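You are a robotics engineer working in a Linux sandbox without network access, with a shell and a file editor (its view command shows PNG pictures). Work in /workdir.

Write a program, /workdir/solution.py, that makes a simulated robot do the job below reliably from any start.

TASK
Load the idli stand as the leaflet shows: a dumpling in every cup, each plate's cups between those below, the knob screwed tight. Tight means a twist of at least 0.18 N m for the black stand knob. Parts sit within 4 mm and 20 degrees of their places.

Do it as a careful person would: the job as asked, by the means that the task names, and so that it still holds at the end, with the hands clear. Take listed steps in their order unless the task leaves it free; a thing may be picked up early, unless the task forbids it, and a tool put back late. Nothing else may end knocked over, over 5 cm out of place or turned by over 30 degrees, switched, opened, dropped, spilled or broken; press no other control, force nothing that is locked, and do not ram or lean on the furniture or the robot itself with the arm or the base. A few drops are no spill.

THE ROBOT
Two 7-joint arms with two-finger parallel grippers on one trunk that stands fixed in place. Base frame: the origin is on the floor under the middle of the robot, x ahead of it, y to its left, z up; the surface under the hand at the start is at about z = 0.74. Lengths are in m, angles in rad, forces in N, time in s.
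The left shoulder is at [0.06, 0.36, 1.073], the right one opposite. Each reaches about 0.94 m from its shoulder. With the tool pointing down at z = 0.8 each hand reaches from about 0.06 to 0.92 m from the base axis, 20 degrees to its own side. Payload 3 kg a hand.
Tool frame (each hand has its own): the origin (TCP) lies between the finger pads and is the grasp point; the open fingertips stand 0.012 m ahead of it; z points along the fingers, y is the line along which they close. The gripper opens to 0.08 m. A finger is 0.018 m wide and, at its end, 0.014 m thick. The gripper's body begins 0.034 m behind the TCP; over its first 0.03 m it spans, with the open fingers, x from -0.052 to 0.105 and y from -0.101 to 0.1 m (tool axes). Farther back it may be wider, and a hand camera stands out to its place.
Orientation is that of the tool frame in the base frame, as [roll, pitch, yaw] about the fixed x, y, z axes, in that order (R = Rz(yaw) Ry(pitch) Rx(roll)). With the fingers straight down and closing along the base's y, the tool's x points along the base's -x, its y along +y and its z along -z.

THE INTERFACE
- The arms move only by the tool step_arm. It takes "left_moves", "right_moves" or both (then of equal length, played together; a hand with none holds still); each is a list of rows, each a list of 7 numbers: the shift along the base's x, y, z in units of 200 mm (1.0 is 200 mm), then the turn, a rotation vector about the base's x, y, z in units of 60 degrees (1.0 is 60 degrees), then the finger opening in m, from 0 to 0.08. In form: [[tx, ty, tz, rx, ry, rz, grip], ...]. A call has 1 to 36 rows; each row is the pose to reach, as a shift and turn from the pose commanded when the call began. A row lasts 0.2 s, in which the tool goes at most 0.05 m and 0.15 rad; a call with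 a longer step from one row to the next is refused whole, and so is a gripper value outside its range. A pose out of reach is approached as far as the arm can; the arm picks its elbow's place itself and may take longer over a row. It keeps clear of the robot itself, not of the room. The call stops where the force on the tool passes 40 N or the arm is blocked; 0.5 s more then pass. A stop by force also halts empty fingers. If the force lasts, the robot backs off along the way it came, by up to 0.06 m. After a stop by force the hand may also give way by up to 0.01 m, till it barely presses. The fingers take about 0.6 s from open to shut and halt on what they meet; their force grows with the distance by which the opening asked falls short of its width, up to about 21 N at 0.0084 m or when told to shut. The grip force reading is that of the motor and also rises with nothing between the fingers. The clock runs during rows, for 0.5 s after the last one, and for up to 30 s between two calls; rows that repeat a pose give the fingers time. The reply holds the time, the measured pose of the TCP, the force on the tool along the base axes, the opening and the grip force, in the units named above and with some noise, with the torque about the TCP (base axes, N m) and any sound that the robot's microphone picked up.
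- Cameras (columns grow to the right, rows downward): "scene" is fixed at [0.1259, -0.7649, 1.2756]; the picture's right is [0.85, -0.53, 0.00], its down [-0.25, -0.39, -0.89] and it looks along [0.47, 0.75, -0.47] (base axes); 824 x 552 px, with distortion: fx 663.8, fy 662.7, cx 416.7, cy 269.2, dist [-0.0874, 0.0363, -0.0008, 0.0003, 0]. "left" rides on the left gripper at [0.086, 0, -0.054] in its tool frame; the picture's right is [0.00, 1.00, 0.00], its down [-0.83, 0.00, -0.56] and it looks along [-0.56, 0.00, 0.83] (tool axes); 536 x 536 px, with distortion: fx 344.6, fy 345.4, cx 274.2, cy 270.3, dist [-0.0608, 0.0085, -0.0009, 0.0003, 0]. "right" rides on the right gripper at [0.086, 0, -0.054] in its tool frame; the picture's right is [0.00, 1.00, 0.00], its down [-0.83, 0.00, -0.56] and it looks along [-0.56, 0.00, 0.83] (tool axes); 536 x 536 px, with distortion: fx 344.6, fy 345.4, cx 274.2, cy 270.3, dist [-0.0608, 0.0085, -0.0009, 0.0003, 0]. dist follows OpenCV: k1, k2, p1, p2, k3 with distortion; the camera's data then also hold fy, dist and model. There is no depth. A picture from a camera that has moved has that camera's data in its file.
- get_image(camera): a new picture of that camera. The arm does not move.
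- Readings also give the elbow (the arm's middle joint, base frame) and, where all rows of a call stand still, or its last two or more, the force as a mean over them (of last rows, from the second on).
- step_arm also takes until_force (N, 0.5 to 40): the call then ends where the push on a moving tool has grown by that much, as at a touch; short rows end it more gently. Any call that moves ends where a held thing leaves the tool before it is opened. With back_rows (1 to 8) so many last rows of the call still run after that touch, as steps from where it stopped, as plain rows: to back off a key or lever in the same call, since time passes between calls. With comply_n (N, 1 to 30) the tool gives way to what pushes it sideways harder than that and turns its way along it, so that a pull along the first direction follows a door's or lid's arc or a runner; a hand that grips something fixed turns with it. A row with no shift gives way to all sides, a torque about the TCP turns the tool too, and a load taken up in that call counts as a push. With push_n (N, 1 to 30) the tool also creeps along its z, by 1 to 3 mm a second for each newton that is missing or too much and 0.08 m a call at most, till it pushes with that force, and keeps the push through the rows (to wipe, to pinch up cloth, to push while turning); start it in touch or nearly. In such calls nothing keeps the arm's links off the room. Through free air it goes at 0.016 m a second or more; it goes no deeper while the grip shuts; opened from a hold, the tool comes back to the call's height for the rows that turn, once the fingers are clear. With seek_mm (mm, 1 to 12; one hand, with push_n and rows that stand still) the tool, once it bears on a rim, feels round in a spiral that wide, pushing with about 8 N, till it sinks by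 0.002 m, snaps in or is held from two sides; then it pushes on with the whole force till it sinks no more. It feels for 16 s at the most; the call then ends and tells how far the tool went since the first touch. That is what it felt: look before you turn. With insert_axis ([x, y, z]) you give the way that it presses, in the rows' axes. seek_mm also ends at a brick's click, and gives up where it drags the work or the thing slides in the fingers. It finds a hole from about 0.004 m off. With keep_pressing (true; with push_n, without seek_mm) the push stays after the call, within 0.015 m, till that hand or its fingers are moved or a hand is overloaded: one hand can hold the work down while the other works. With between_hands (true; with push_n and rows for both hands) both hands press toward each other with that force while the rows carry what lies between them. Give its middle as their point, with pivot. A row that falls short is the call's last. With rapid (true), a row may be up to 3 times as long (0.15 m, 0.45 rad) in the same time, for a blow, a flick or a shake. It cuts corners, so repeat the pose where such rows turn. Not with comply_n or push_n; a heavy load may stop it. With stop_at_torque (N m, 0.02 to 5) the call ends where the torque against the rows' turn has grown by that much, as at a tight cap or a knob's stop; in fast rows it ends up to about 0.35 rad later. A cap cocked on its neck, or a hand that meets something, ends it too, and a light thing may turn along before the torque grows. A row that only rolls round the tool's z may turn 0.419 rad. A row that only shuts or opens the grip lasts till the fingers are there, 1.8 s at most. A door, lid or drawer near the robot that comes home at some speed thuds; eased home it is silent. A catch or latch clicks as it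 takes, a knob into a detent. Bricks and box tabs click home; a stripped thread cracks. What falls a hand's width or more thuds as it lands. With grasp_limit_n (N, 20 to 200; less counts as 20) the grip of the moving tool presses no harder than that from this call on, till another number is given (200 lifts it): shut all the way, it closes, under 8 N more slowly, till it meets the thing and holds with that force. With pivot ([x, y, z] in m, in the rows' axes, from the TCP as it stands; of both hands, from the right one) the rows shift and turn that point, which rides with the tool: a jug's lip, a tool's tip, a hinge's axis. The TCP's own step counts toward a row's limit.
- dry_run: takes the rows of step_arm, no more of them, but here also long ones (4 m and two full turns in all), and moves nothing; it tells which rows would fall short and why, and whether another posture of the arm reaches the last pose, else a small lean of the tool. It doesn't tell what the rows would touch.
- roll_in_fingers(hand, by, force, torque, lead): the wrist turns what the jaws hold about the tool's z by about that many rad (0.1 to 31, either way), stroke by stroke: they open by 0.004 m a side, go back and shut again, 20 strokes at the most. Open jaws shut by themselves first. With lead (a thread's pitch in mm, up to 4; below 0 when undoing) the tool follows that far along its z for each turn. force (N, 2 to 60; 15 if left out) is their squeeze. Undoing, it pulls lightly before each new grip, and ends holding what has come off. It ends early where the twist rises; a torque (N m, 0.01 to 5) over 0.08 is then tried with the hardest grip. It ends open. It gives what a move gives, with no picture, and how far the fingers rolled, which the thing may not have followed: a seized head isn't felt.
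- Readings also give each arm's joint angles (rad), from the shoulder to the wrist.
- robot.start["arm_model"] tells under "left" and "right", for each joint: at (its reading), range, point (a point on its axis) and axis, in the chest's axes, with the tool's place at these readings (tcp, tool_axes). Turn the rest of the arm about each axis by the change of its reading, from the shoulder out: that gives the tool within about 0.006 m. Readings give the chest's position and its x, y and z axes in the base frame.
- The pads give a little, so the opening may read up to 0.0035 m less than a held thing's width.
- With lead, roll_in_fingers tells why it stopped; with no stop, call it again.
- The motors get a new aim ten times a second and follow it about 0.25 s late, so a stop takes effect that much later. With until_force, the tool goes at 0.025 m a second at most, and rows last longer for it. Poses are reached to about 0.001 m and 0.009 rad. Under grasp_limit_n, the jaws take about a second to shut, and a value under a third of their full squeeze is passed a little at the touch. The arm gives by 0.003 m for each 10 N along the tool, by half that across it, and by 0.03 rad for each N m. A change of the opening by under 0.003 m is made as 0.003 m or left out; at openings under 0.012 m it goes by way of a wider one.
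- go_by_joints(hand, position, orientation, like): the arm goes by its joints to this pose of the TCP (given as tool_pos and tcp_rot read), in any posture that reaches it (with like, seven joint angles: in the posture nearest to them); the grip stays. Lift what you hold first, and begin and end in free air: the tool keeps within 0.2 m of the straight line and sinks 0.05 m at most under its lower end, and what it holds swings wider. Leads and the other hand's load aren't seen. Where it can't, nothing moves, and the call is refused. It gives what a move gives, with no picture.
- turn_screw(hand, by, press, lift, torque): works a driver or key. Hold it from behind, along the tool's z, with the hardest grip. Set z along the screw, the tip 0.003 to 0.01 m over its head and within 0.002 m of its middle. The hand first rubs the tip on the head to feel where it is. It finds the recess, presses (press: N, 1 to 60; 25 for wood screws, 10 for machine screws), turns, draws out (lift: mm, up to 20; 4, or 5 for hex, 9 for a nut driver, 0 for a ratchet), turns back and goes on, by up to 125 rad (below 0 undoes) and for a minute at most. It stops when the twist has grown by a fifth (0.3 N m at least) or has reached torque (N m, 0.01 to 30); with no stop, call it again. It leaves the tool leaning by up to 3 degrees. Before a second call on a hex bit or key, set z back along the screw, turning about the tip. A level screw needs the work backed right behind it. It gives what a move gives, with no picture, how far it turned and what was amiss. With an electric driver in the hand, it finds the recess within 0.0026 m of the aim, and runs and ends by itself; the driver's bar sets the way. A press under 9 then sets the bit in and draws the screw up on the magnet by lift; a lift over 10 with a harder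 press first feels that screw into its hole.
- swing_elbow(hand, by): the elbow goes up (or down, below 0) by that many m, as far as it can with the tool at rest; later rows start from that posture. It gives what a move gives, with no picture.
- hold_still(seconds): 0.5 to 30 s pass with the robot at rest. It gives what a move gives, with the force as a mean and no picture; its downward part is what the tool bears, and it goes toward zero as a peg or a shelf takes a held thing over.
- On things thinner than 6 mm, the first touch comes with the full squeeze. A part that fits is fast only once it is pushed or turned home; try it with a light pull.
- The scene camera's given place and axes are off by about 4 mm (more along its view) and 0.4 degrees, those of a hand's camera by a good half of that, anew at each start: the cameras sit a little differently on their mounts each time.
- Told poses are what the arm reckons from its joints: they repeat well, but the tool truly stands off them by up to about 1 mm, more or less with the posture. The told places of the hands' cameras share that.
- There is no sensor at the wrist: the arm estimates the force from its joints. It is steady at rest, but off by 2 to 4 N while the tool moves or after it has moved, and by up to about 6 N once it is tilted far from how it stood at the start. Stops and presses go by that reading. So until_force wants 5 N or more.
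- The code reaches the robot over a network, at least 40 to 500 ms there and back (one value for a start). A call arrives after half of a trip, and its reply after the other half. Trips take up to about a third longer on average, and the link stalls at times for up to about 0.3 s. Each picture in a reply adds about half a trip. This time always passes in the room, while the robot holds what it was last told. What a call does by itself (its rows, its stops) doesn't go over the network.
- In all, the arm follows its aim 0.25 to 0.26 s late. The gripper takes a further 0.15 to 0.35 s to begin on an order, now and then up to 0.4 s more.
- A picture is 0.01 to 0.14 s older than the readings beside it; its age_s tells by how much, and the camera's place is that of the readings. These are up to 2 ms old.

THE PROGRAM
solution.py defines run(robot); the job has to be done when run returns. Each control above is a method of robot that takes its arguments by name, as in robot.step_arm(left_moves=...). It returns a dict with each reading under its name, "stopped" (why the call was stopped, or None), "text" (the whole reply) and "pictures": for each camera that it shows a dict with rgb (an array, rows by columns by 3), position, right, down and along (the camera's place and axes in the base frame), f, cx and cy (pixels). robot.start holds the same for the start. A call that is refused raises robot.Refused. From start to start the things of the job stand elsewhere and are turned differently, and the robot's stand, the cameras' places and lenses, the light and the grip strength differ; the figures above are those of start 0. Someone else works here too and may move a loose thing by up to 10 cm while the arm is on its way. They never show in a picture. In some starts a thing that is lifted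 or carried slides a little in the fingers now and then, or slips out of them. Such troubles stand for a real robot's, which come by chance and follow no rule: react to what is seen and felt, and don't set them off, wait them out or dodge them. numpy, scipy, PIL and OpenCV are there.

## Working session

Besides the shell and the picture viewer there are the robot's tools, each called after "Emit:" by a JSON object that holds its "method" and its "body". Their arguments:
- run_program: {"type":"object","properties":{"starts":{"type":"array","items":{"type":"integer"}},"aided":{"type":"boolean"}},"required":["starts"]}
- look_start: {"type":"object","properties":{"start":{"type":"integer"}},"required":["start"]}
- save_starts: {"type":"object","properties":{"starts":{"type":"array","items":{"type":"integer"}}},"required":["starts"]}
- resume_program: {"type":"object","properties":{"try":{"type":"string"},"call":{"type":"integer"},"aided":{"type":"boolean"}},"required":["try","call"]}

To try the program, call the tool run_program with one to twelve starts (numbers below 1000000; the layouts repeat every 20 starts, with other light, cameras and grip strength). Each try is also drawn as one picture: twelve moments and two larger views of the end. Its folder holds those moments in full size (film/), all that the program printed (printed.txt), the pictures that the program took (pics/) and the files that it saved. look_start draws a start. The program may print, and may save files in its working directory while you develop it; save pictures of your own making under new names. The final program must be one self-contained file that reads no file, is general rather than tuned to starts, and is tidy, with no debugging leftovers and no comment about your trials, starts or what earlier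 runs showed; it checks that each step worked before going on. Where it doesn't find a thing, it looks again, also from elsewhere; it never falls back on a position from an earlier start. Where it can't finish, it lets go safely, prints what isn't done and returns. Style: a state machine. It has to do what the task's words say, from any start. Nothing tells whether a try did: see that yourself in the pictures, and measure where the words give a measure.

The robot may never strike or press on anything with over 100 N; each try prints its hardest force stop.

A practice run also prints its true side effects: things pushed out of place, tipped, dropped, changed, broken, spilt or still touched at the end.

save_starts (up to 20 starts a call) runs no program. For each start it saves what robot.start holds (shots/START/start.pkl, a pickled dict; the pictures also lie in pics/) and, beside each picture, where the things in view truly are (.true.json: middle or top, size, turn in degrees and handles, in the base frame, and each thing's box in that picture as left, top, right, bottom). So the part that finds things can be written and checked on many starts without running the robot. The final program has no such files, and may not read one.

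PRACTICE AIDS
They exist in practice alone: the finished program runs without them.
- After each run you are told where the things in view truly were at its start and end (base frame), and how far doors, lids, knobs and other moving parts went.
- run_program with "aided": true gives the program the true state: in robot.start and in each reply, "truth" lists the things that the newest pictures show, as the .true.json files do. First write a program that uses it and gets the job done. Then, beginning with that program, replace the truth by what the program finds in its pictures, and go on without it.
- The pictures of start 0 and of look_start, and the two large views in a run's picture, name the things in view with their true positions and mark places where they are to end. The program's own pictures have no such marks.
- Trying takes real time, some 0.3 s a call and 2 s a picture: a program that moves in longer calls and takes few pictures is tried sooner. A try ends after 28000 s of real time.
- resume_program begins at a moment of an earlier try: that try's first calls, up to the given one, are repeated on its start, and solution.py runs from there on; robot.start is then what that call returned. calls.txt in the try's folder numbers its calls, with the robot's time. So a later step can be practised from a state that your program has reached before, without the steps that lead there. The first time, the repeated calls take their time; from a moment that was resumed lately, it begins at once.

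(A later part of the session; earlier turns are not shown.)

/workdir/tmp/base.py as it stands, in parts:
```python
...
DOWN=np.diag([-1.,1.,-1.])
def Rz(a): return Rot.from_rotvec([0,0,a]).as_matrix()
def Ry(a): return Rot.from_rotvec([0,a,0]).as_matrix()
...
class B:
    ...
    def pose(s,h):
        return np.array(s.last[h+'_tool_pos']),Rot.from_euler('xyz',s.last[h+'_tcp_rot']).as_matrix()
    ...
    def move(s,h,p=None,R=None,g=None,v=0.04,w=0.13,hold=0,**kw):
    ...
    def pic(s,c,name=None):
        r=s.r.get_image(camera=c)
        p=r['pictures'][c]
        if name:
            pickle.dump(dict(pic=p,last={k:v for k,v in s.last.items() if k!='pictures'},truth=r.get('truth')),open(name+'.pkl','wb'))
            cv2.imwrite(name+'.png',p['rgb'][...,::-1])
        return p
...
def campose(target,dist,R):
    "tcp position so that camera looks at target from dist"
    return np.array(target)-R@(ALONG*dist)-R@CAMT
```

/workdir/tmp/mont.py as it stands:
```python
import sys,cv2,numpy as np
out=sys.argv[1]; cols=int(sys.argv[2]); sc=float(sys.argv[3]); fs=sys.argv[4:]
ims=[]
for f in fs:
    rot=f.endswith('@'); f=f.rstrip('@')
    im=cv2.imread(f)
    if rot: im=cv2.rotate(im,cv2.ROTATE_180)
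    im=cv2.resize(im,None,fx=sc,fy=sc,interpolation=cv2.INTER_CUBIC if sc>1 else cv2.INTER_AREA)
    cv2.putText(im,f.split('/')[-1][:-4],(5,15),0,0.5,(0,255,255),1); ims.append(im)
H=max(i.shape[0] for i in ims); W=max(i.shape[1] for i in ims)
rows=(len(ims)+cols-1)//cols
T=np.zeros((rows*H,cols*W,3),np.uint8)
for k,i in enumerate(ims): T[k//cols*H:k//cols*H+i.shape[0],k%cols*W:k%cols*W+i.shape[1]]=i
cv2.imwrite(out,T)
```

View /workdir/tmp/m.png

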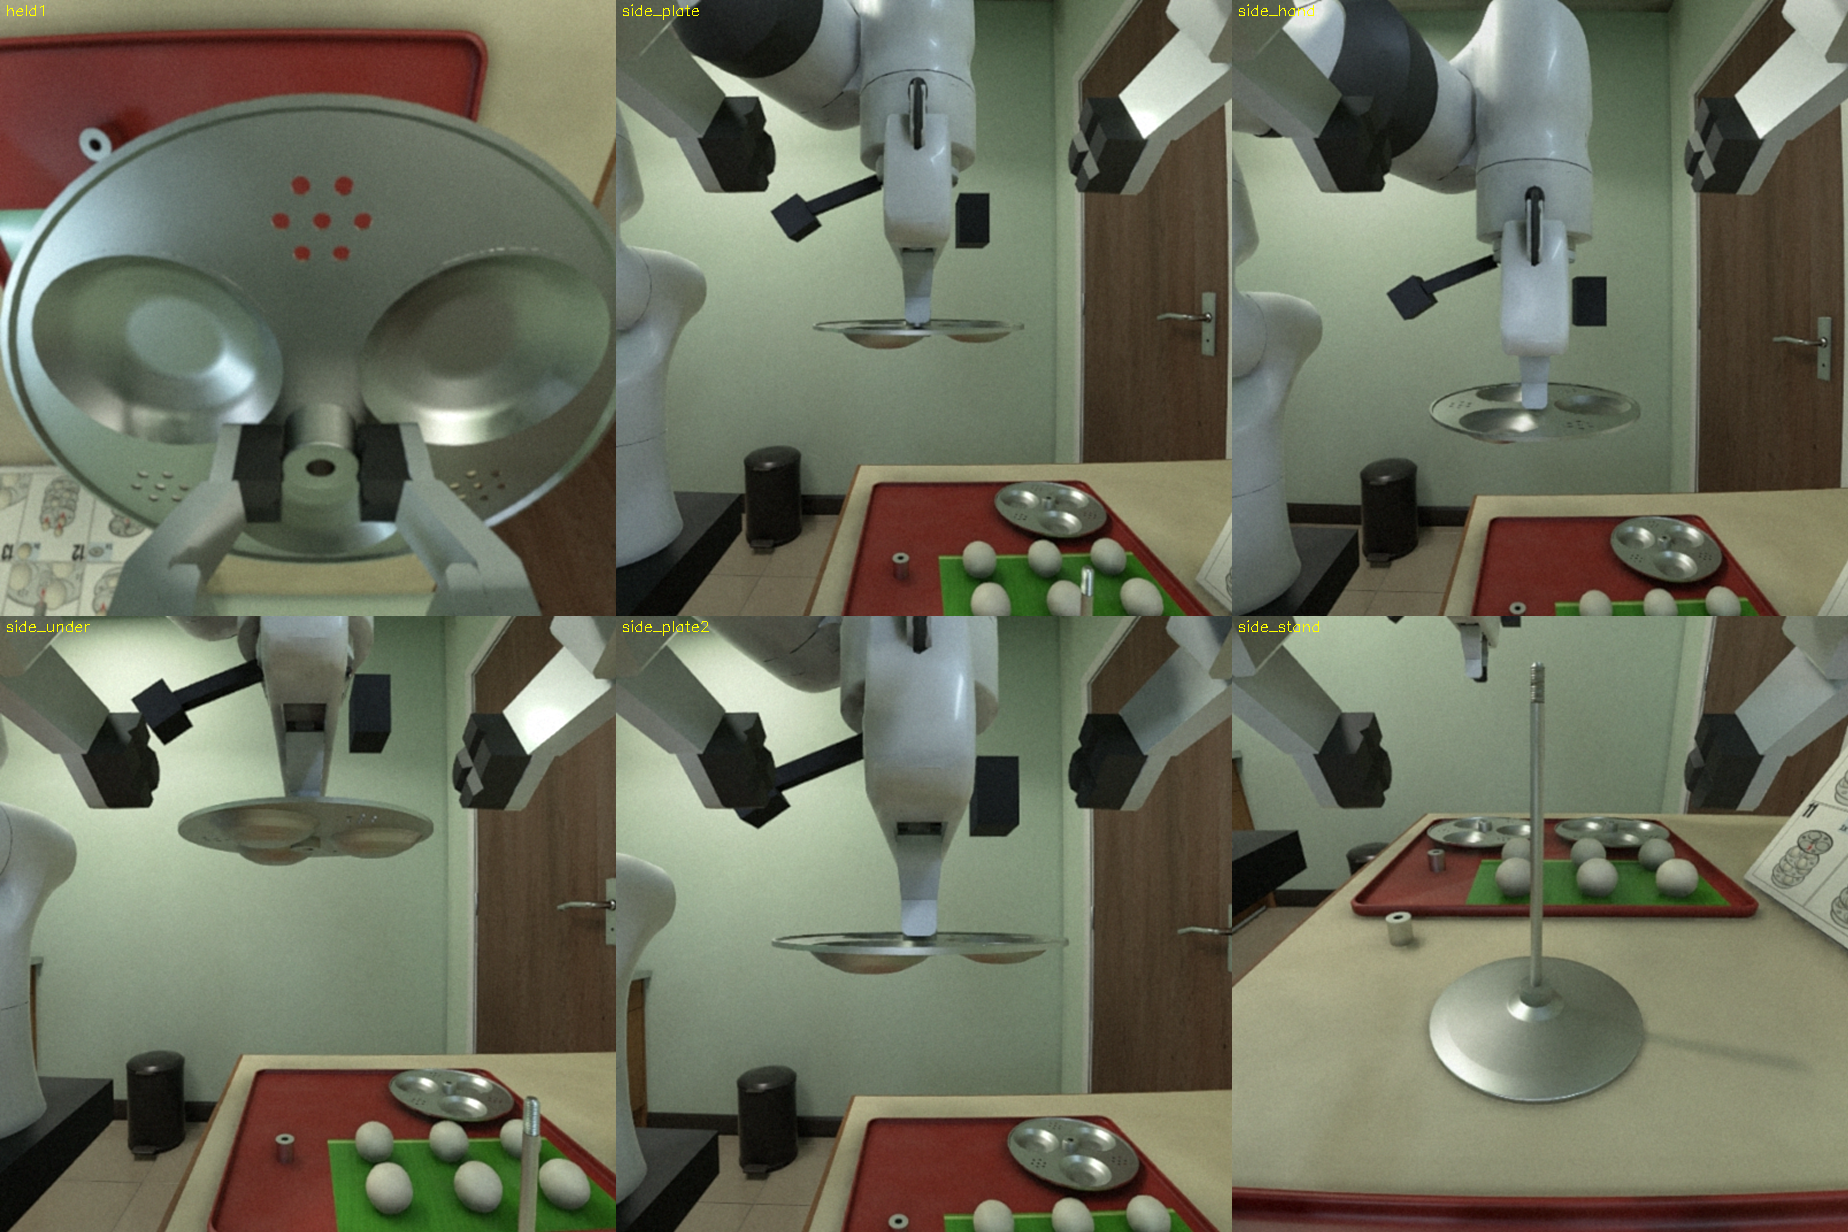

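```bash
cd /workdir; cat > tmp/cam.py <<'E'
import numpy as np, cv2, pickle
class Cam:
    def __init__(s,p):
        s.rgb=p['rgb']; s.o=np.array(p['position'],float)
        R=np.array([p['right'],p['down'],p['along']],float); u,_,vt=np.linalg.svd(R); s.R=u@vt
        s.K=np.array([[p['f'],0,p['cx']],[0,p.get('fy',p['f']),p['cy']],[0,0,1.]]); s.d=np.array(p.get('dist',[0]*5),float)
    def proj(s,P):
        P=np.asarray(P,float); q=(P-s.o)@s.R.T; x=q[...,0]/q[...,2]; y=q[...,1]/q[...,2]
        k1,k2,p1,p2,k3=s.d; r2=x*x+y*y; k=1+r2*(k1+r2*(k2+r2*k3))
        xd=x*k+2*p1*x*y+p2*(r2+2*x*x); yd=y*k+p1*(r2+2*y*y)+2*p2*x*y
        return np.stack([s.K[0,0]*xd+s.K[0,2],s.K[1,1]*yd+s.K[1,2]],-1)
    def ray(s,uv):
        uv=np.asarray(uv,float); n=cv2.undistortPoints(uv.reshape(-1,1,2),s.K,s.d).reshape(-1,2)
        d=np.c_[n,np.ones(len(n))]@s.R
        return (d/np.linalg.norm(d,axis=1,keepdims=True)).reshape(uv.shape[:-1]+(3,))
    def rect(s,o,a,b,n,m,res):
        "plane picture: o centre, a right dir, b down dir"
        u=(np.arange(n)-n/2)*res; v=(np.arange(m)-m/2)*res
        P=np.array(o)+u[None,:,None]*np.array(a)+v[:,None,None]*np.array(b)
        uv=s.proj(P).astype(np.float32)
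        return cv2.remap(s.rgb,uv[...,0],uv[...,1],cv2.INTER_CUBIC)
def load(f):
    d=pickle.load(open(f,'rb')); return Cam(d['pic']),d
def grid(im,res,step=0.01):
    im=np.ascontiguousarray(im[...,::-1]); m,n=im.shape[:2]; ov=im.copy()
    for k in range(-40,41):
        x=int(round(n/2+k*step/res)); y=int(round(m/2+k*step/res))
        cv2.line(ov,(x,0),(x,m),(0,255,255) if k else (0,0,255),1); cv2.line(ov,(0,y),(n,y),(0,255,255) if k else (0,0,255),1)
        cv2.putText(im,str(int(round(k*step*1000))),(x+1,12),0,0.35,(255,0,0),1); cv2.putText(im,str(int(round(-k*step*1000))),(2,y-1),0,0.35,(255,0,0),1)
    return cv2.addWeighted(im,0.75,ov,0.25,0)
E
cd tmp; python3 - <<'E'
from cam import *
c,d=load('../runs/004_start0/side_plate.pkl'); p=np.array(d['last']['left_tool_pos'])
a=grid(c.rect(p,[1,0,0],[0,0,-1],900,1100,0.00028),0.00028)
c,d=load('../runs/004_start0/side_stand.pkl')
b=grid(c.rect([0.54,0.061,0.82],[1,0,0],[0,0,-1],700,1100,0.0002),0.0002)
cv2.imwrite('m.png',np.hstack([a,b]))
c,d=load('../runs/003_start0/plate_top.pkl')
a=grid(c.rect([0.47,0.426,0.754],[0,-1,0],[-1,0,0],900,900,0.0002),0.0002)
c,d=load('../runs/003_start0/knob_grasp.pkl')
b=grid(c.rect([0.43,-0.089,0.768],[0,-1,0],[-1,0,0],700,900,0.0002),0.0002)
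cv2.imwrite('m2.png',np.hstack([a,b]))
E
```

```text
(no output)
```

View /workdir/tmp/m.png

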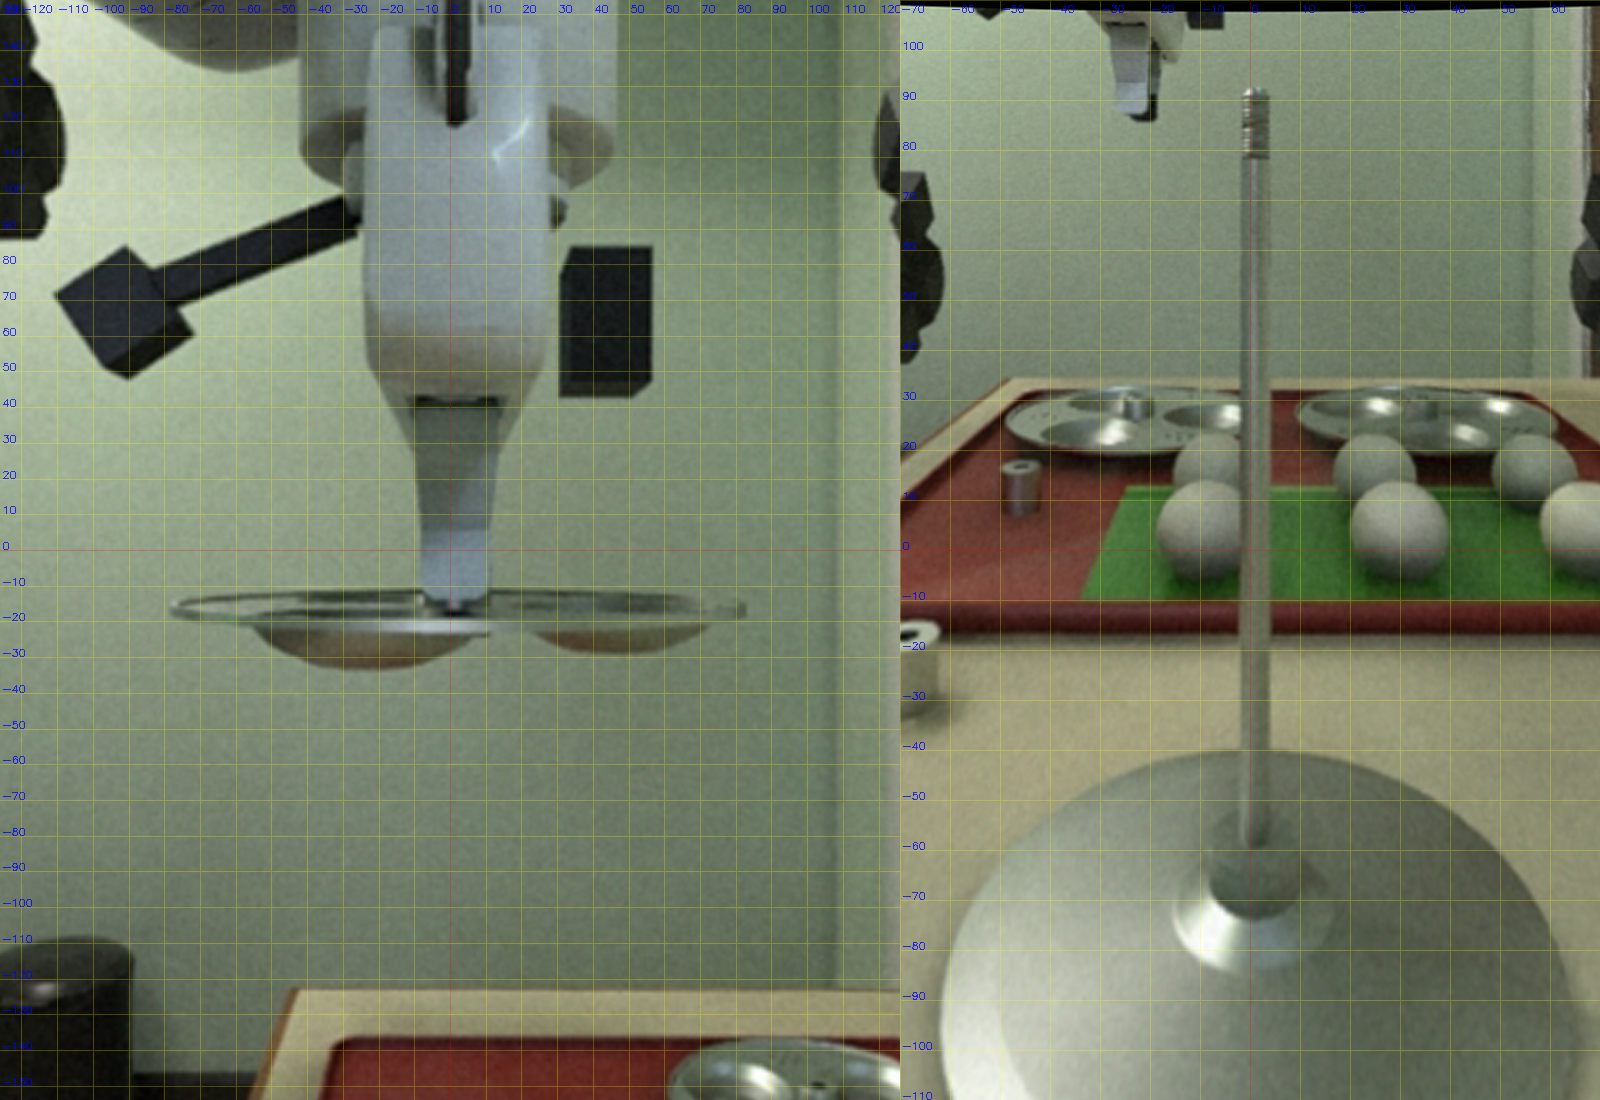

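View /workdir/tmp/m2.png

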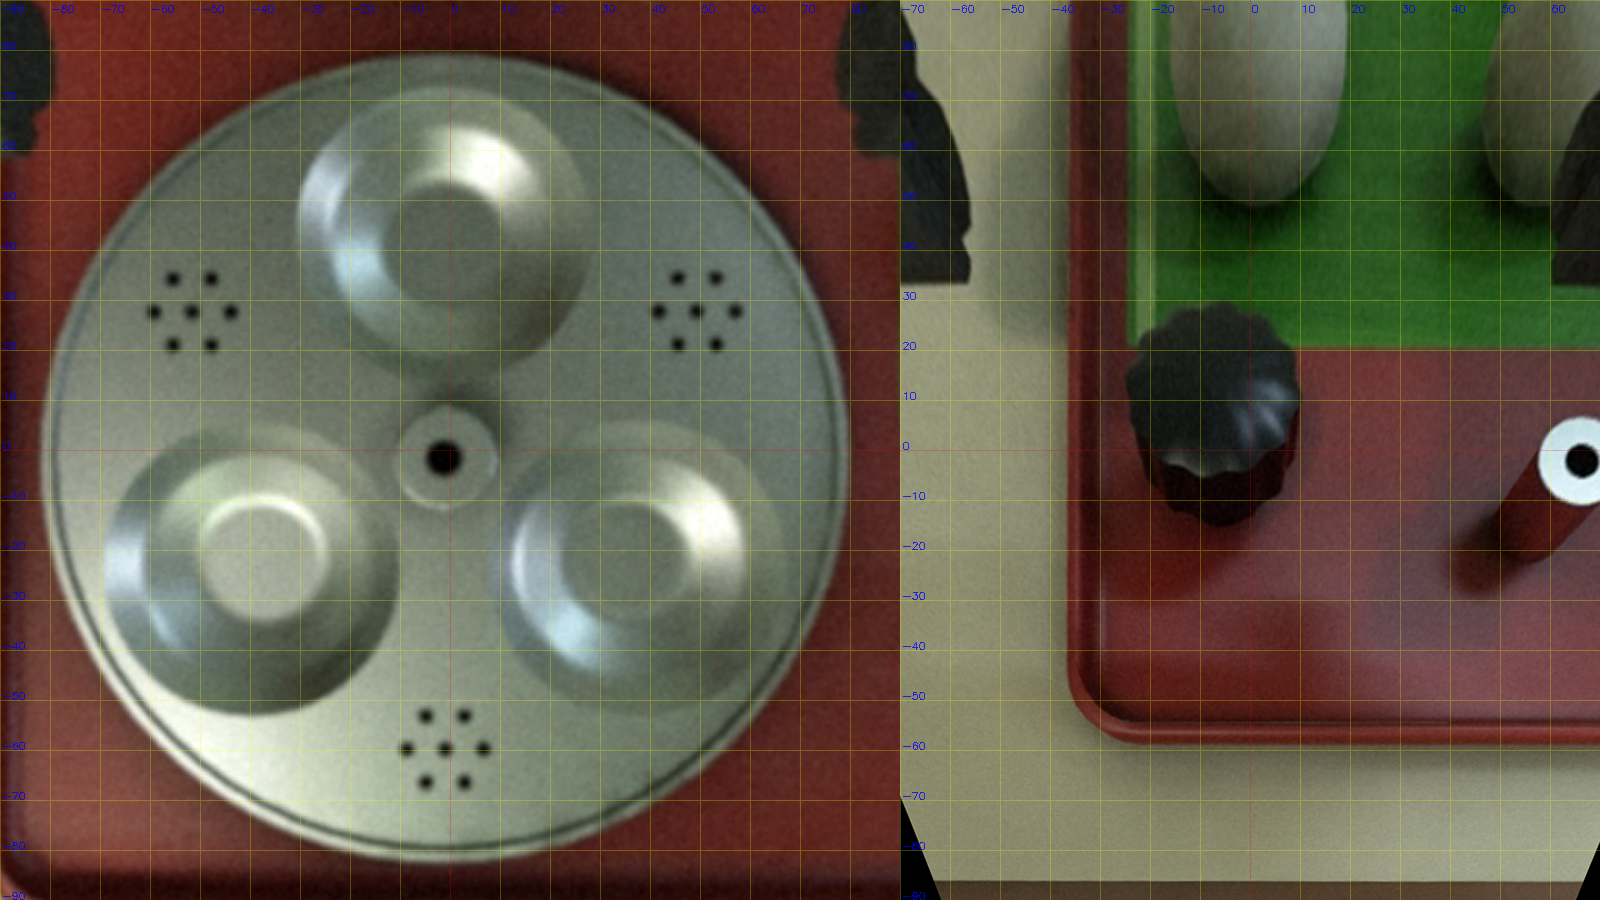

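```bash
cd /workdir; cat tmp/base.py > solution.py; cat >> solution.py <<'E'
def run(robot):
    b=B(robot)
    S=np.array([0.54,0.061])
    def snd():
        print([l for l in b.last['text'].split('\n') if not l.startswith(('left_','right_','chest','t:','left j','right j'))])
    def tr():
        r=robot.get_image(camera='scene'); 
        for t in r['truth']['things'] if isinstance(r['truth'],dict) else r['truth']:
            if np.hypot(*(np.array(t['centre'][:2])-S))<0.08: print('   ',t['name'],t['centre'],t['yaw'],t['tilt'],t['foot_top_z'])
    def thread(zb,depth):
        # zb: bottom of the part below the tcp
        b.move('left',[*S,0.912+zb+0.006],None,hold=2)
        b.move('left',[*S,0.912+zb+0.006],None,hold=1)
        b.move('left',[*S,0.912+zb-0.012],None,v=0.003,until_force=6); snd()
        if b.last['stopped']:
            b.move('left',None,None,hold=3,push_n=5,seek_mm=3); snd()
        p,_=b.pose('left')
        b.move('left',[p[0],p[1],depth],None,v=0.004,until_force=8); snd()
        b.move('left',None,None,0.03,hold=4); snd()
        b.move('left',[*S,0.97]); tr()
    b.move('right',[0.45,-0.3,1.06])
    b.move('left',[0.47,0.426,0.85],DOWN,0.04)
    b.move('left',[0.47,0.426,0.770],DOWN,0.04,v=0.02)
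    b.move('left',None,None,0.0,hold=3)
    b.move('left',[0.47,0.426,0.96],DOWN)
    b.move('left',[*S,0.96],DOWN)
    thread(0.016,0.870)
    b.pic('left','p1')
    for k,d in enumerate([(0.522,0.299),(0.597,0.299),(0.672,0.299)]):
        a=k*2*np.pi/3; c=S+0.044*np.array([np.cos(a),np.sin(a)])
        R=Rz([0,-np.pi/3,np.pi/3][k])@DOWN
        if k>0: continue
        b.move('left',[*d,0.96],DOWN,0.055)
        b.move('left',[*d,0.764],DOWN)
        b.move('left',None,None,0.036,hold=4)
        b.pic('left','dump')
        b.move('left',[*d,0.96],DOWN)
        b.pic('left','dump2')
        b.move('left',[*d,0.765],DOWN)
        b.move('left',None,None,0.05,hold=4)
        b.move('left',[*d,0.86],DOWN)
    b.move('left',[0.432,0.297,0.85],DOWN,0.04)
    b.move('left',[0.432,0.297,0.764],DOWN,0.04,v=0.02)
    b.move('left',None,None,0.0,hold=3)
    b.move('left',[0.432,0.297,0.96],DOWN); b.pic('left','sp')
    b.move('left',[*S,0.96],DOWN)
    thread(0.020,0.880)
    b.move('left',[0.644,0.426,0.95],DOWN,0.04)
    b.move('left',[0.644,0.426,0.770],DOWN,0.04)
    b.move('left',None,None,0.0,hold=3)
    b.move('left',[0.644,0.426,0.96],DOWN)
    b.move('left',[*S,0.96],DOWN)
    thread(0.016,0.880)
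    b.pic('left','p2')
    b.move('left',[0.47,0.426,0.96],DOWN)
    R=Rz(np.pi/2)@Ry(-0.5)@DOWN
    b.move('right',campose([0.54,0.061,0.80],0.2,R),R); b.pic('right','side_stand')
E
```

```text
(no output)
```

Emit:
{"method": "run_program", "body": {"starts": [0], "aided": true}}

```text
start 0: the program ran to its end; ended at 81 s after 52 calls; force stops 0; side effects: none; picture: runs/005_start0/film.png
truly, at the start (base frame, m): idli stand middle [0.54, 0.061, 0.826], turned -84.0 degrees; idli plate middle [0.47, 0.426, 0.756], turned -90.0 degrees; rice dumpling middle [0.522, 0.299, 0.761], turned -90.0 degrees; rice dumpling middle [0.597, 0.299, 0.761], turned -40.0 degrees; rice dumpling middle [0.672, 0.299, 0.761], turned 10.0 degrees; steel spacer middle [0.432, 0.297, 0.754], turned -90.0 degrees; idli plate middle [0.47, -0.286, 0.756], turned -75.0 degrees; rice dumpling middle [0.522, -0.159, 0.761], turned -70.0 degrees; rice dumpling middle [0.597, -0.159, 0.761], turned -20.0 degrees; rice dumpling middle [0.672, -0.159, 0.761], turned 30.0 degrees; steel spacer middle [0.432, -0.157, 0.754], turned -90.0 degrees; idli plate middle [0.644, 0.426, 0.756], turned -60.0 degrees; rice dumpling middle [0.522, 0.229, 0.761], turned -50.0 degrees; rice dumpling middle [0.597, 0.229, 0.761], turned 0.0 degrees; rice dumpling middle [0.672, 0.229, 0.761], turned 50.0 degrees; steel spacer middle [0.437, 0.146, 0.75], turned 112.0 degrees
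truly, at the end (base frame, m): idli stand middle [0.54, 0.061, 0.826], turned -84.0 degrees; idli plate middle [0.541, 0.061, 0.77], turned -90.0 degrees; rice dumpling middle [0.523, 0.298, 0.761], turned -90.0 degrees; rice dumpling middle [0.597, 0.299, 0.761], turned -40.0 degrees; rice dumpling middle [0.672, 0.299, 0.761], turned 10.0 degrees; idli plate middle [0.47, -0.286, 0.756], turned -75.0 degrees; rice dumpling middle [0.522, -0.159, 0.761], turned -70.0 degrees; rice dumpling middle [0.597, -0.159, 0.761], turned -20.0 degrees; rice dumpling middle [0.672, -0.159, 0.761], turned 30.0 degrees; steel spacer middle [0.432, -0.157, 0.754], turned -90.0 degrees; idli plate middle [0.54, 0.061, 0.81], turned -60.0 degrees; rice dumpling middle [0.522, 0.229, 0.761], turned -50.0 degrees; rice dumpling middle [0.597, 0.229, 0.761], turned 0.0 degrees; rice dumpling middle [0.672, 0.229, 0.761], turned 50.0 degrees; steel spacer middle [0.437, 0.146, 0.75], turned 112.0 degrees; idli plate middle [0.644, -0.286, 0.756], turned -45.0 degrees
F [0.9, -0.6, 1.3] M [-0.01, 0.04, -0.09] gap 0.0162 gf 20.9 stop None
[]
move t 52.9 left [0.54, 0.0607, 0.8796] [-3.141, 0.0, -3.141] F [1.0, -1.1, 1.8] M [0.08, 0.02, -0.09] gap 0.0302 gf 0.0 stop None
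[]
move t 54.1 left [0.5396, 0.0612, 0.9704] [-3.14, 0.0, -3.14] F [0.6, -2.1, -2.6] M [0.31, 0.01, -0.03] gap 0.0302 gf 0.1 stop None
    idli stand [0.54, 0.061, 0.826] -84.0 0 [0.74, 0.912]
    idli plate [0.541, 0.061, 0.77] -90.0 0 [0.758, 0.782]
    steel spacer [0.54, 0.061, 0.792] -67.0 0 [0.782, 0.802]
move t 56.9 left [0.6442, 0.4259, 0.95] [-3.138, -0.002, -3.141] F [0.0, 0.2, -2.5] M [-0.07, 0.01, 0.08] gap 0.0403 gf 0.0 stop None
move t 58.6 left [0.6441, 0.4255, 0.7691] [3.133, 0.004, 3.136] F [1.1, 2.3, -1.3] M [-0.27, 0.09, 0.02] gap 0.0403 gf 0.1 stop None
move t 60.4 left [0.6441, 0.4253, 0.7693] [3.135, 0.004, 3.136] F [0.9, 2.0, -1.2] M [-0.32, 0.06, 0.0] gap 0.018 gf 21.0 stop None
move t 62.2 left [0.6438, 0.4263, 0.9612] [-3.141, 0.004, -3.138] F [1.8, -1.0, -1.3] M [0.12, 0.16, -0.04] gap 0.018 gf 21.2 stop None
move t 64.8 left [0.5404, 0.0614, 0.9594] [-3.138, 0.002, 3.14] F [1.8, 0.7, -2.3] M [0.01, 0.14, 0.05] gap 0.018 gf 21.1 stop None
move t 66.0 left [0.5397, 0.0609, 0.9338] [-3.142, -0.005, 3.14] F [1.9, 0.7, -2.9] M [-0.07, 0.2, -0.05] gap 0.018 gf 21.6 stop None
move t 67.0 left [0.5397, 0.061, 0.9338] [-3.142, -0.005, 3.14] F [1.8, 0.8, -2.8] M [-0.08, 0.2, -0.05] gap 0.018 gf 20.9 stop None
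move t 68.8 left [0.5401, 0.0613, 0.9162] [-3.142, -0.005, 3.14] F [-0.2, -0.7, -3.8] M [0.11, -0.08, 0.06] gap 0.018 gf 21.4 stop None
[]
move t 71.4 left [0.5402, 0.061, 0.88] [-3.142, -0.005, 3.14] F [1.4, 0.7, -1.6] M [-0.01, 0.0, 0.16] gap 0.018 gf 21.0 stop None
[]
move t 73.4 left [0.5402, 0.061, 0.8801] [-3.142, -0.005, 3.14] F [1.6, 0.7, -0.8] M [-0.01, 0.02, 0.14] gap 0.0302 gf 0.1 stop None
[]
move t 74.6 left [0.5401, 0.0609, 0.9702] [-3.142, -0.005, 3.14] F [0.7, 1.2, -0.8] M [-0.1, -0.03, -0.03] gap 0.0302 gf 0.0 stop None
    idli stand [0.54, 0.061, 0.826] -84.0 0 [0.74, 0.912]
    idli plate [0.541, 0.061, 0.77] -90.0 0 [0.758, 0.782]
    steel spacer [0.54, 0.061, 0.792] -67.0 0 [0.782, 0.802]
    idli plate [0.54, 0.061, 0.81] -60.0 0 [0.798, 0.822]
move t 77.8 left [0.4696, 0.4259, 0.9597] [-3.14, -0.003, 3.138] F [2.0, -0.3, 0.4] M [0.05, 0.14, -0.01] gap 0.0302 gf 0.0 stop None
move t 81.0 right [0.5404, -0.0152, 0.8851] [3.141, 0.501, -1.567] F [-0.4, 0.6, -0.6] M [0.13, -0.04, 0.01] gap 0.08 gf 0.0 stop None
```

```bash
cd /workdir/runs/005_start0; head -48 printed.txt | cut -c1-220;  python3 ../../tmp/mont.py ../../tmp/m.png 3 1.0 p1.png dump.png dump2.png sp.png p2.png side_stand.png@
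```

```text
move t 1.4 right [0.449, -0.3004, 1.0593] [3.14, 0.004, -3.14] F [0.3, -1.1, -0.6] M [0.29, 0.0, -0.04] gap 0.08 gf 0.1 stop None
move t 3.4 left [0.47, 0.4257, 0.8502] [-3.14, 0.002, 3.141] F [0.3, -0.6, -0.9] M [0.11, -0.13, 0.06] gap 0.04 gf 0.0 stop None
move t 5.0 left [0.47, 0.4259, 0.77] [3.142, 0.0, 3.141] F [1.3, 0.2, -2.0] M [-0.08, 0.15, 0.03] gap 0.04 gf 0.1 stop None
move t 6.8 left [0.47, 0.4259, 0.7696] [3.142, 0.0, 3.141] F [1.4, 0.6, -1.9] M [-0.12, 0.2, 0.03] gap 0.0186 gf 21.4 stop None
move t 8.4 left [0.4696, 0.4261, 0.9598] [3.142, -0.002, -3.14] F [2.0, -0.3, -3.7] M [0.03, 0.13, -0.02] gap 0.0186 gf 20.9 stop None
move t 11.0 left [0.5405, 0.0609, 0.9603] [3.142, -0.002, 3.141] F [1.1, -0.1, -1.8] M [0.05, 0.1, -0.04] gap 0.0186 gf 21.2 stop None
move t 12.2 left [0.5397, 0.0612, 0.9341] [3.142, 0.0, 3.141] F [2.6, 0.6, -2.1] M [-0.05, 0.18, 0.05] gap 0.0186 gf 20.8 stop None
move t 13.2 left [0.5397, 0.0612, 0.9341] [3.142, 0.0, 3.141] F [2.7, 0.7, -2.1] M [-0.06, 0.2, 0.05] gap 0.0186 gf 20.6 stop None
move t 15.2 left [0.5406, 0.061, 0.9154] [3.142, -0.002, 3.141] F [1.4, 1.8, -2.9] M [-0.06, 0.09, 0.05] gap 0.0186 gf 21.6 stop None
[]
move t 18.5 left [0.5409, 0.0608, 0.8783] [3.142, 0.0, 3.141] F [0.8, 1.6, -2.2] M [-0.09, 0.06, 0.02] gap 0.0186 gf 21.4 stop stopped in row 12 (left hand): the force on the tool changed by as much as was asked; the com
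["stopped in row 12 (left hand): the force on the tool changed by as much as was asked; the commanded pose now lies on the row's line, as far along as the tool got"]
move t 20.3 left [0.5409, 0.0608, 0.8783] [3.142, 0.0, 3.141] F [0.9, 0.8, -2.4] M [-0.04, 0.07, 0.01] gap 0.0296 gf 0.0 stop None
['heard: thud']
move t 21.5 left [0.5397, 0.0608, 0.9696] [-3.14, 0.0, 3.141] F [1.0, 0.2, -2.3] M [0.03, 0.05, 0.06] gap 0.0296 gf 0.1 stop None
    idli stand [0.54, 0.061, 0.826] -84.0 0 [0.74, 0.912]
    idli plate [0.541, 0.061, 0.77] -90.0 0 [0.758, 0.782]
move t 23.7 left [0.5222, 0.2999, 0.9607] [-3.138, 0.002, 3.142] F [1.9, -1.1, -2.0] M [0.22, 0.06, -0.01] gap 0.0548 gf 0.1 stop None
move t 25.3 left [0.5209, 0.298, 0.7641] [3.135, -0.002, -3.141] F [2.7, 0.3, -1.6] M [-0.04, 0.19, 0.03] gap 0.0548 gf 0.1 stop None
move t 27.1 left [0.5212, 0.2985, 0.7633] [3.135, -0.002, -3.141] F [2.4, 0.6, -2.2] M [-0.06, 0.14, 0.05] gap 0.036 gf 0.8 stop None
move t 28.9 left [0.5223, 0.2991, 0.96] [3.141, 0.002, -3.14] F [0.8, 1.6, -1.9] M [-0.19, 0.03, 0.02] gap 0.036 gf 0.3 stop None
move t 30.6 left [0.5226, 0.298, 0.7654] [3.141, 0.0, -3.14] F [3.6, 0.6, -1.2] M [-0.06, 0.32, -0.02] gap 0.036 gf 0.3 stop None
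move t 32.6 left [0.5224, 0.2983, 0.7652] [3.141, 0.0, -3.14] F [3.6, 0.9, -1.4] M [-0.09, 0.31, 0.0] gap 0.0499 gf 0.0 stop None
move t 33.8 left [0.5217, 0.2996, 0.8598] [3.141, 0.002, -3.14] F [0.4, 0.4, -2.8] M [-0.07, 0.0, -0.04] gap 0.0499 gf 0.0 stop None
move t 35.0 left [0.4324, 0.2969, 0.85] [3.141, 0.005, 3.135] F [0.7, -0.3, -1.0] M [0.12, -0.02, 0.08] gap 0.04 gf 0.1 stop None
move t 36.6 left [0.4316, 0.2963, 0.7642] [3.142, -0.009, 3.142] F [1.3, 0.3, -1.0] M [0.01, 0.05, 0.09] gap 0.04 gf 0.0 stop None
move t 38.6 left [0.4317, 0.2964, 0.7643] [3.142, -0.009, 3.142] F [1.3, 0.2, -0.8] M [-0.02, 0.05, 0.09] gap 0.0174 gf 20.8 stop None
move t 40.2 left [0.4317, 0.2983, 0.959] [-3.141, -0.002, -3.14] F [0.7, -0.5, -1.4] M [0.09, 0.05, -0.02] gap 0.0171 gf 20.6 stop None
move t 43.1 left [0.5402, 0.0606, 0.9613] [-3.14, 0.0, -3.14] F [1.4, -0.2, -0.9] M [0.11, 0.04, -0.04] gap 0.0162 gf 20.8 stop None
move t 45.1 left [0.5407, 0.0606, 0.9372] [-3.141, 0.0, -3.141] F [0.7, -0.9, -1.2] M [0.17, 0.02, 0.03] gap 0.0162 gf 20.9 stop None
move t 46.1 left [0.5398, 0.0611, 0.938] [-3.141, 0.0, -3.141] F [0.6, -0.5, -1.2] M [0.11, 0.0, -0.01] gap 0.0162 gf 20.9 stop None
move t 48.1 left [0.5399, 0.0609, 0.9204] [-3.141, 0.0, -3.141] F [1.9, 0.9, -1.1] M [-0.01, 0.16, 0.12] gap 0.0162 gf 21.5 stop None
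[]
move t 50.9 left [0.54, 0.0607, 0.8792] [-3.141, 0.0, -3.141] F [0.9, -0.6, 1.3] M [-0.01, 0.04, -0.09] gap 0.0162 gf 20.9 stop None
[]
move t 52.9 left [0.54, 0.0607, 0.8796] [-3.141, 0.0, -3.141] F [1.0, -1.1, 1.8] M [0.08, 0.02, -0.09] gap 0.0302 gf 0.0 stop None
[]
move t 54.1 left [0.5396, 0.0612, 0.9704] [-3.14, 0.0, -3.14] F [0.6, -2.1, -2.6] M [0.31, 0.01, -0.03] gap 0.0302 gf 0.1 stop None
    idli stand [0.54, 0.061, 0.826] -84.0 0 [0.74, 0.912]
    idli plate [0.541, 0.061, 0.77] -90.0 0 [0.758, 0.782]
    steel spacer [0.54, 0.061, 0.792] -67.0 0 [0.782, 0.802]
move t 56.9 left [0.6442, 0.4259, 0.95] [-3.138, -0.002, -3.141] F [0.0, 0.2, -2.5] M [-0.07, 0.01, 0.08] gap 0.0403 gf 0.0 stop None
move t 58.6 left [0.6441, 0.4255, 0.7691] [3.133, 0.004, 3.136] F [1.1, 2.3, -1.3] M [-0.27, 0.09, 0.02] gap 0.0403 gf 0.1 stop None
move t 60.4 left [0.6441, 0.4253, 0.7693] [3.135, 0.004, 3.136] F [0.9, 2.0, -1.2] M [-0.32, 0.06, 0.0] gap 0.018 gf 21.0 stop None
move t 62.2 left [0.6438, 0.4263, 0.9612] [-3.141, 0.004, -3.138] F [1.8, -1.0, -1.3] M [0.12, 0.16, -0.04] gap 0.018 gf 21.2 stop None
move t 64.8 left [0.5404, 0.0614, 0.9594] [-3.138, 0.002, 3.14] F [1.8, 0.7, -2.3] M [0.01, 0.14, 0.05] gap 0.018 gf 21.1 stop None
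move t 66.0 left [0.5397, 0.0609, 0.9338] [-3.142, -0.005, 3.14] F [1.9, 0.7, -2.9] M [-0.07, 0.2, -0.05] gap 0.018 gf 21.6 stop None
move t 67.0 left [0.5397, 0.061, 0.9338] [-3.142, -0.005, 3.14] F [1.8, 0.8, -2.8] M [-0.08, 0.2, -0.05] gap 0.018 gf 20.9 stop None
```

View /workdir/tmp/m.png

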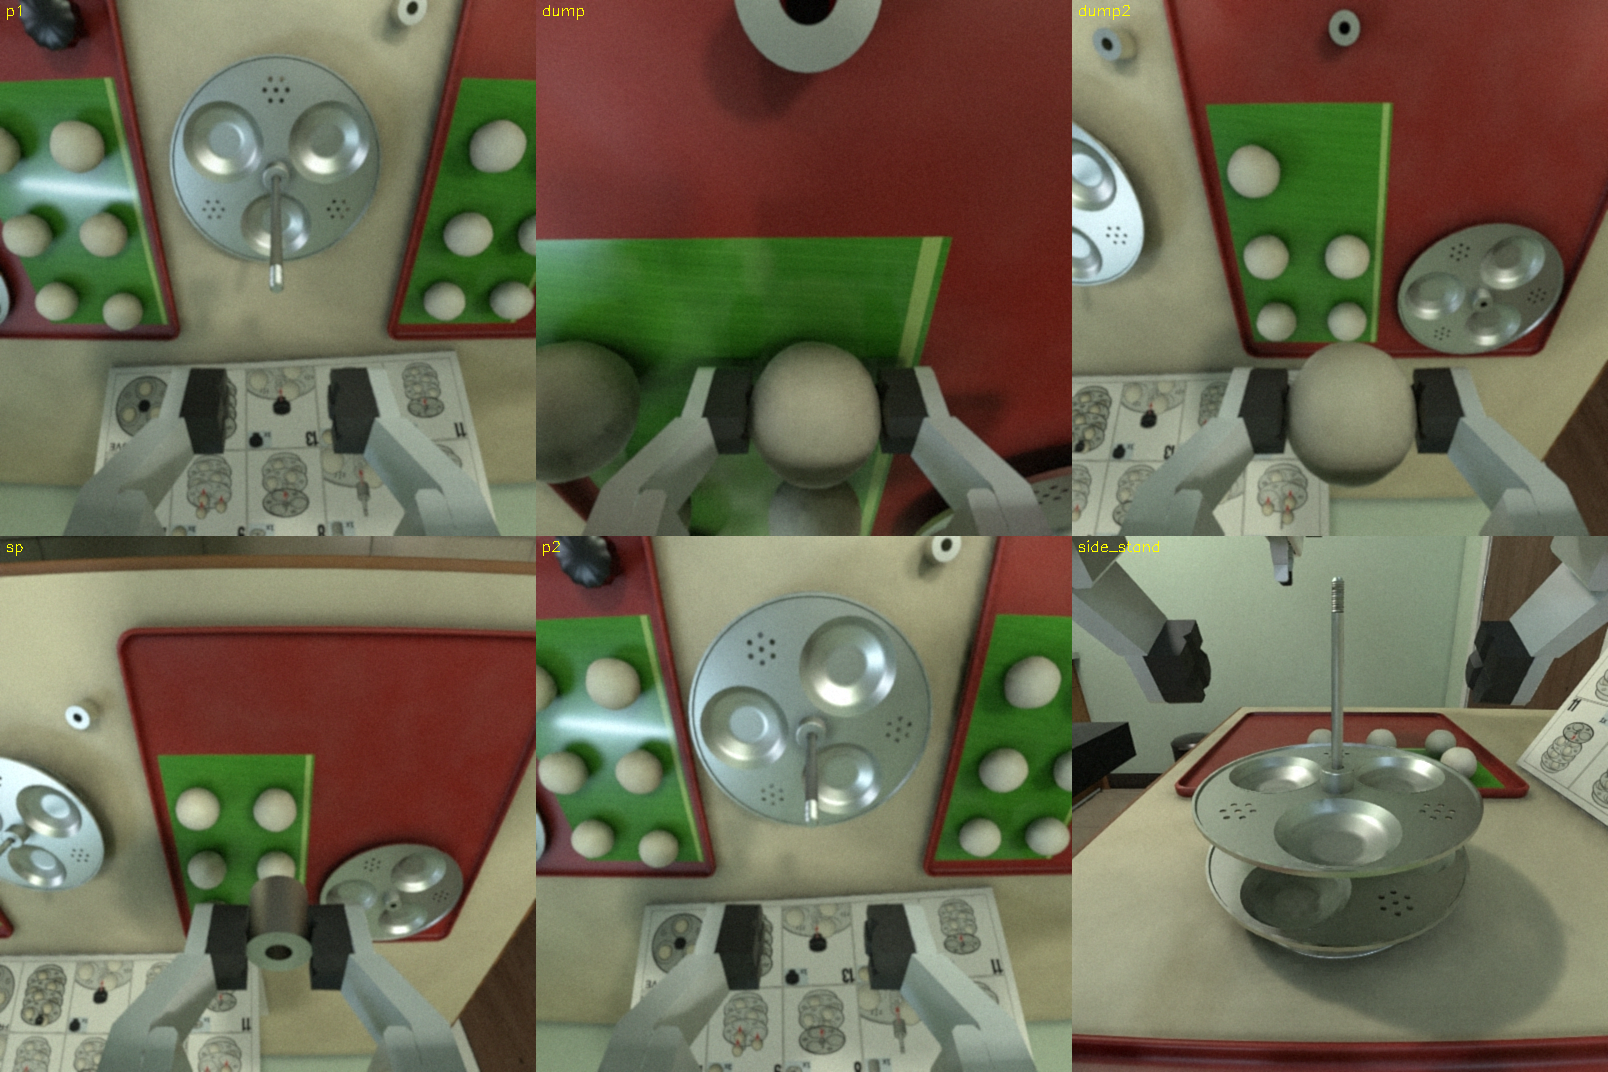

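```bash
cd /workdir; cat tmp/base.py > solution.py; cat >> solution.py <<'E'
def run(robot):
    b=B(robot)
    S=np.array([0.5403,0.061])
    def snd():
        x=[l[:60] for l in b.last['text'].split('\n') if not l.startswith(('left_','right_','chest','t:','left j','right j'))]
        if x: print(x)
    def tr():
        r=robot.get_image(camera='scene'); 
        for t in r['truth']['things'] if isinstance(r['truth'],dict) else r['truth']:
            if np.hypot(*(np.array(t['centre'][:2])-S))<0.08: print('   ',t['name'],t['centre'],t['yaw'],t['tilt'],t['foot_top_z'])
    def thread(zb,depth,tag):
        b.move('left',[*S,0.912+zb+0.006],None,hold=2)
        b.move('left',[*S,0.912+zb+0.006],None,hold=1)
        b.pic('left',tag+'_above'); tr()
        b.move('left',[*S,0.912+zb-0.012],None,v=0.003,until_force=6); snd()
        if b.last['stopped']:
            b.move('left',None,None,hold=3,push_n=5,seek_mm=3,insert_axis=[0,0,-1]); snd()
        p,_=b.pose('left')
        b.move('left',[p[0],p[1],depth],None,v=0.004,until_force=6); snd(); tr()
        b.pic('left',tag+'_deep'); b.pic('right',tag+'_side')
        b.move('left',None,None,0.03,hold=4); snd()
        p,_=b.pose('left')
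        b.move('left',[p[0],p[1],0.97]); tr()
    R=Rz(np.pi/2)@Ry(-0.9)@DOWN
    b.move('right',campose([0.54,0.061,0.87],0.3,R),R)
    R=Ry(np.radians(38))@DOWN
    b.move('left',[0.47,0.426,0.85],R,0.04); print(b.last['left_joint angles'])
    b.move('left',[0.47,0.426,0.773],R,0.04,v=0.02)
    b.move('left',[0.47,0.426,0.773],R,0.04,v=0.02); b.pic('left','pre')
    b.move('left',None,None,0.0,hold=3); b.pic('left','post')
    b.move('left',[0.47,0.426,0.96],R); b.pic('left','lift')
    b.move('left',[S[0]+0.11,S[1],0.955],R); b.pic('left','past')
    b.move('left',[*S,0.96],R); print(b.last['left_joint angles'])
    thread(0.025,0.79,'p')
    b.move('left',[0.40,0.30,0.97],Rz(-1.5)@R)
    R=Rz(-3.0)@R
    b.move('left',[0.432,0.297,0.85],R,0.04); print(b.last['left_joint angles'])
    b.move('left',[0.432,0.297,0.766],R,0.04,v=0.02)
    b.move('left',[0.432,0.297,0.766],R,0.04,v=0.02); b.pic('left','spre')
    b.move('left',None,None,0.0,hold=3)
    b.move('left',[0.432,0.297,0.96],R); b.pic('left','sp')
    b.move('left',[*S,0.96],R); print(b.last['left_joint angles'])
    thread(0.022,0.806,'s')
    b.move('left',[0.47,0.326,0.96],R)
E
```

```text
(no output)
```

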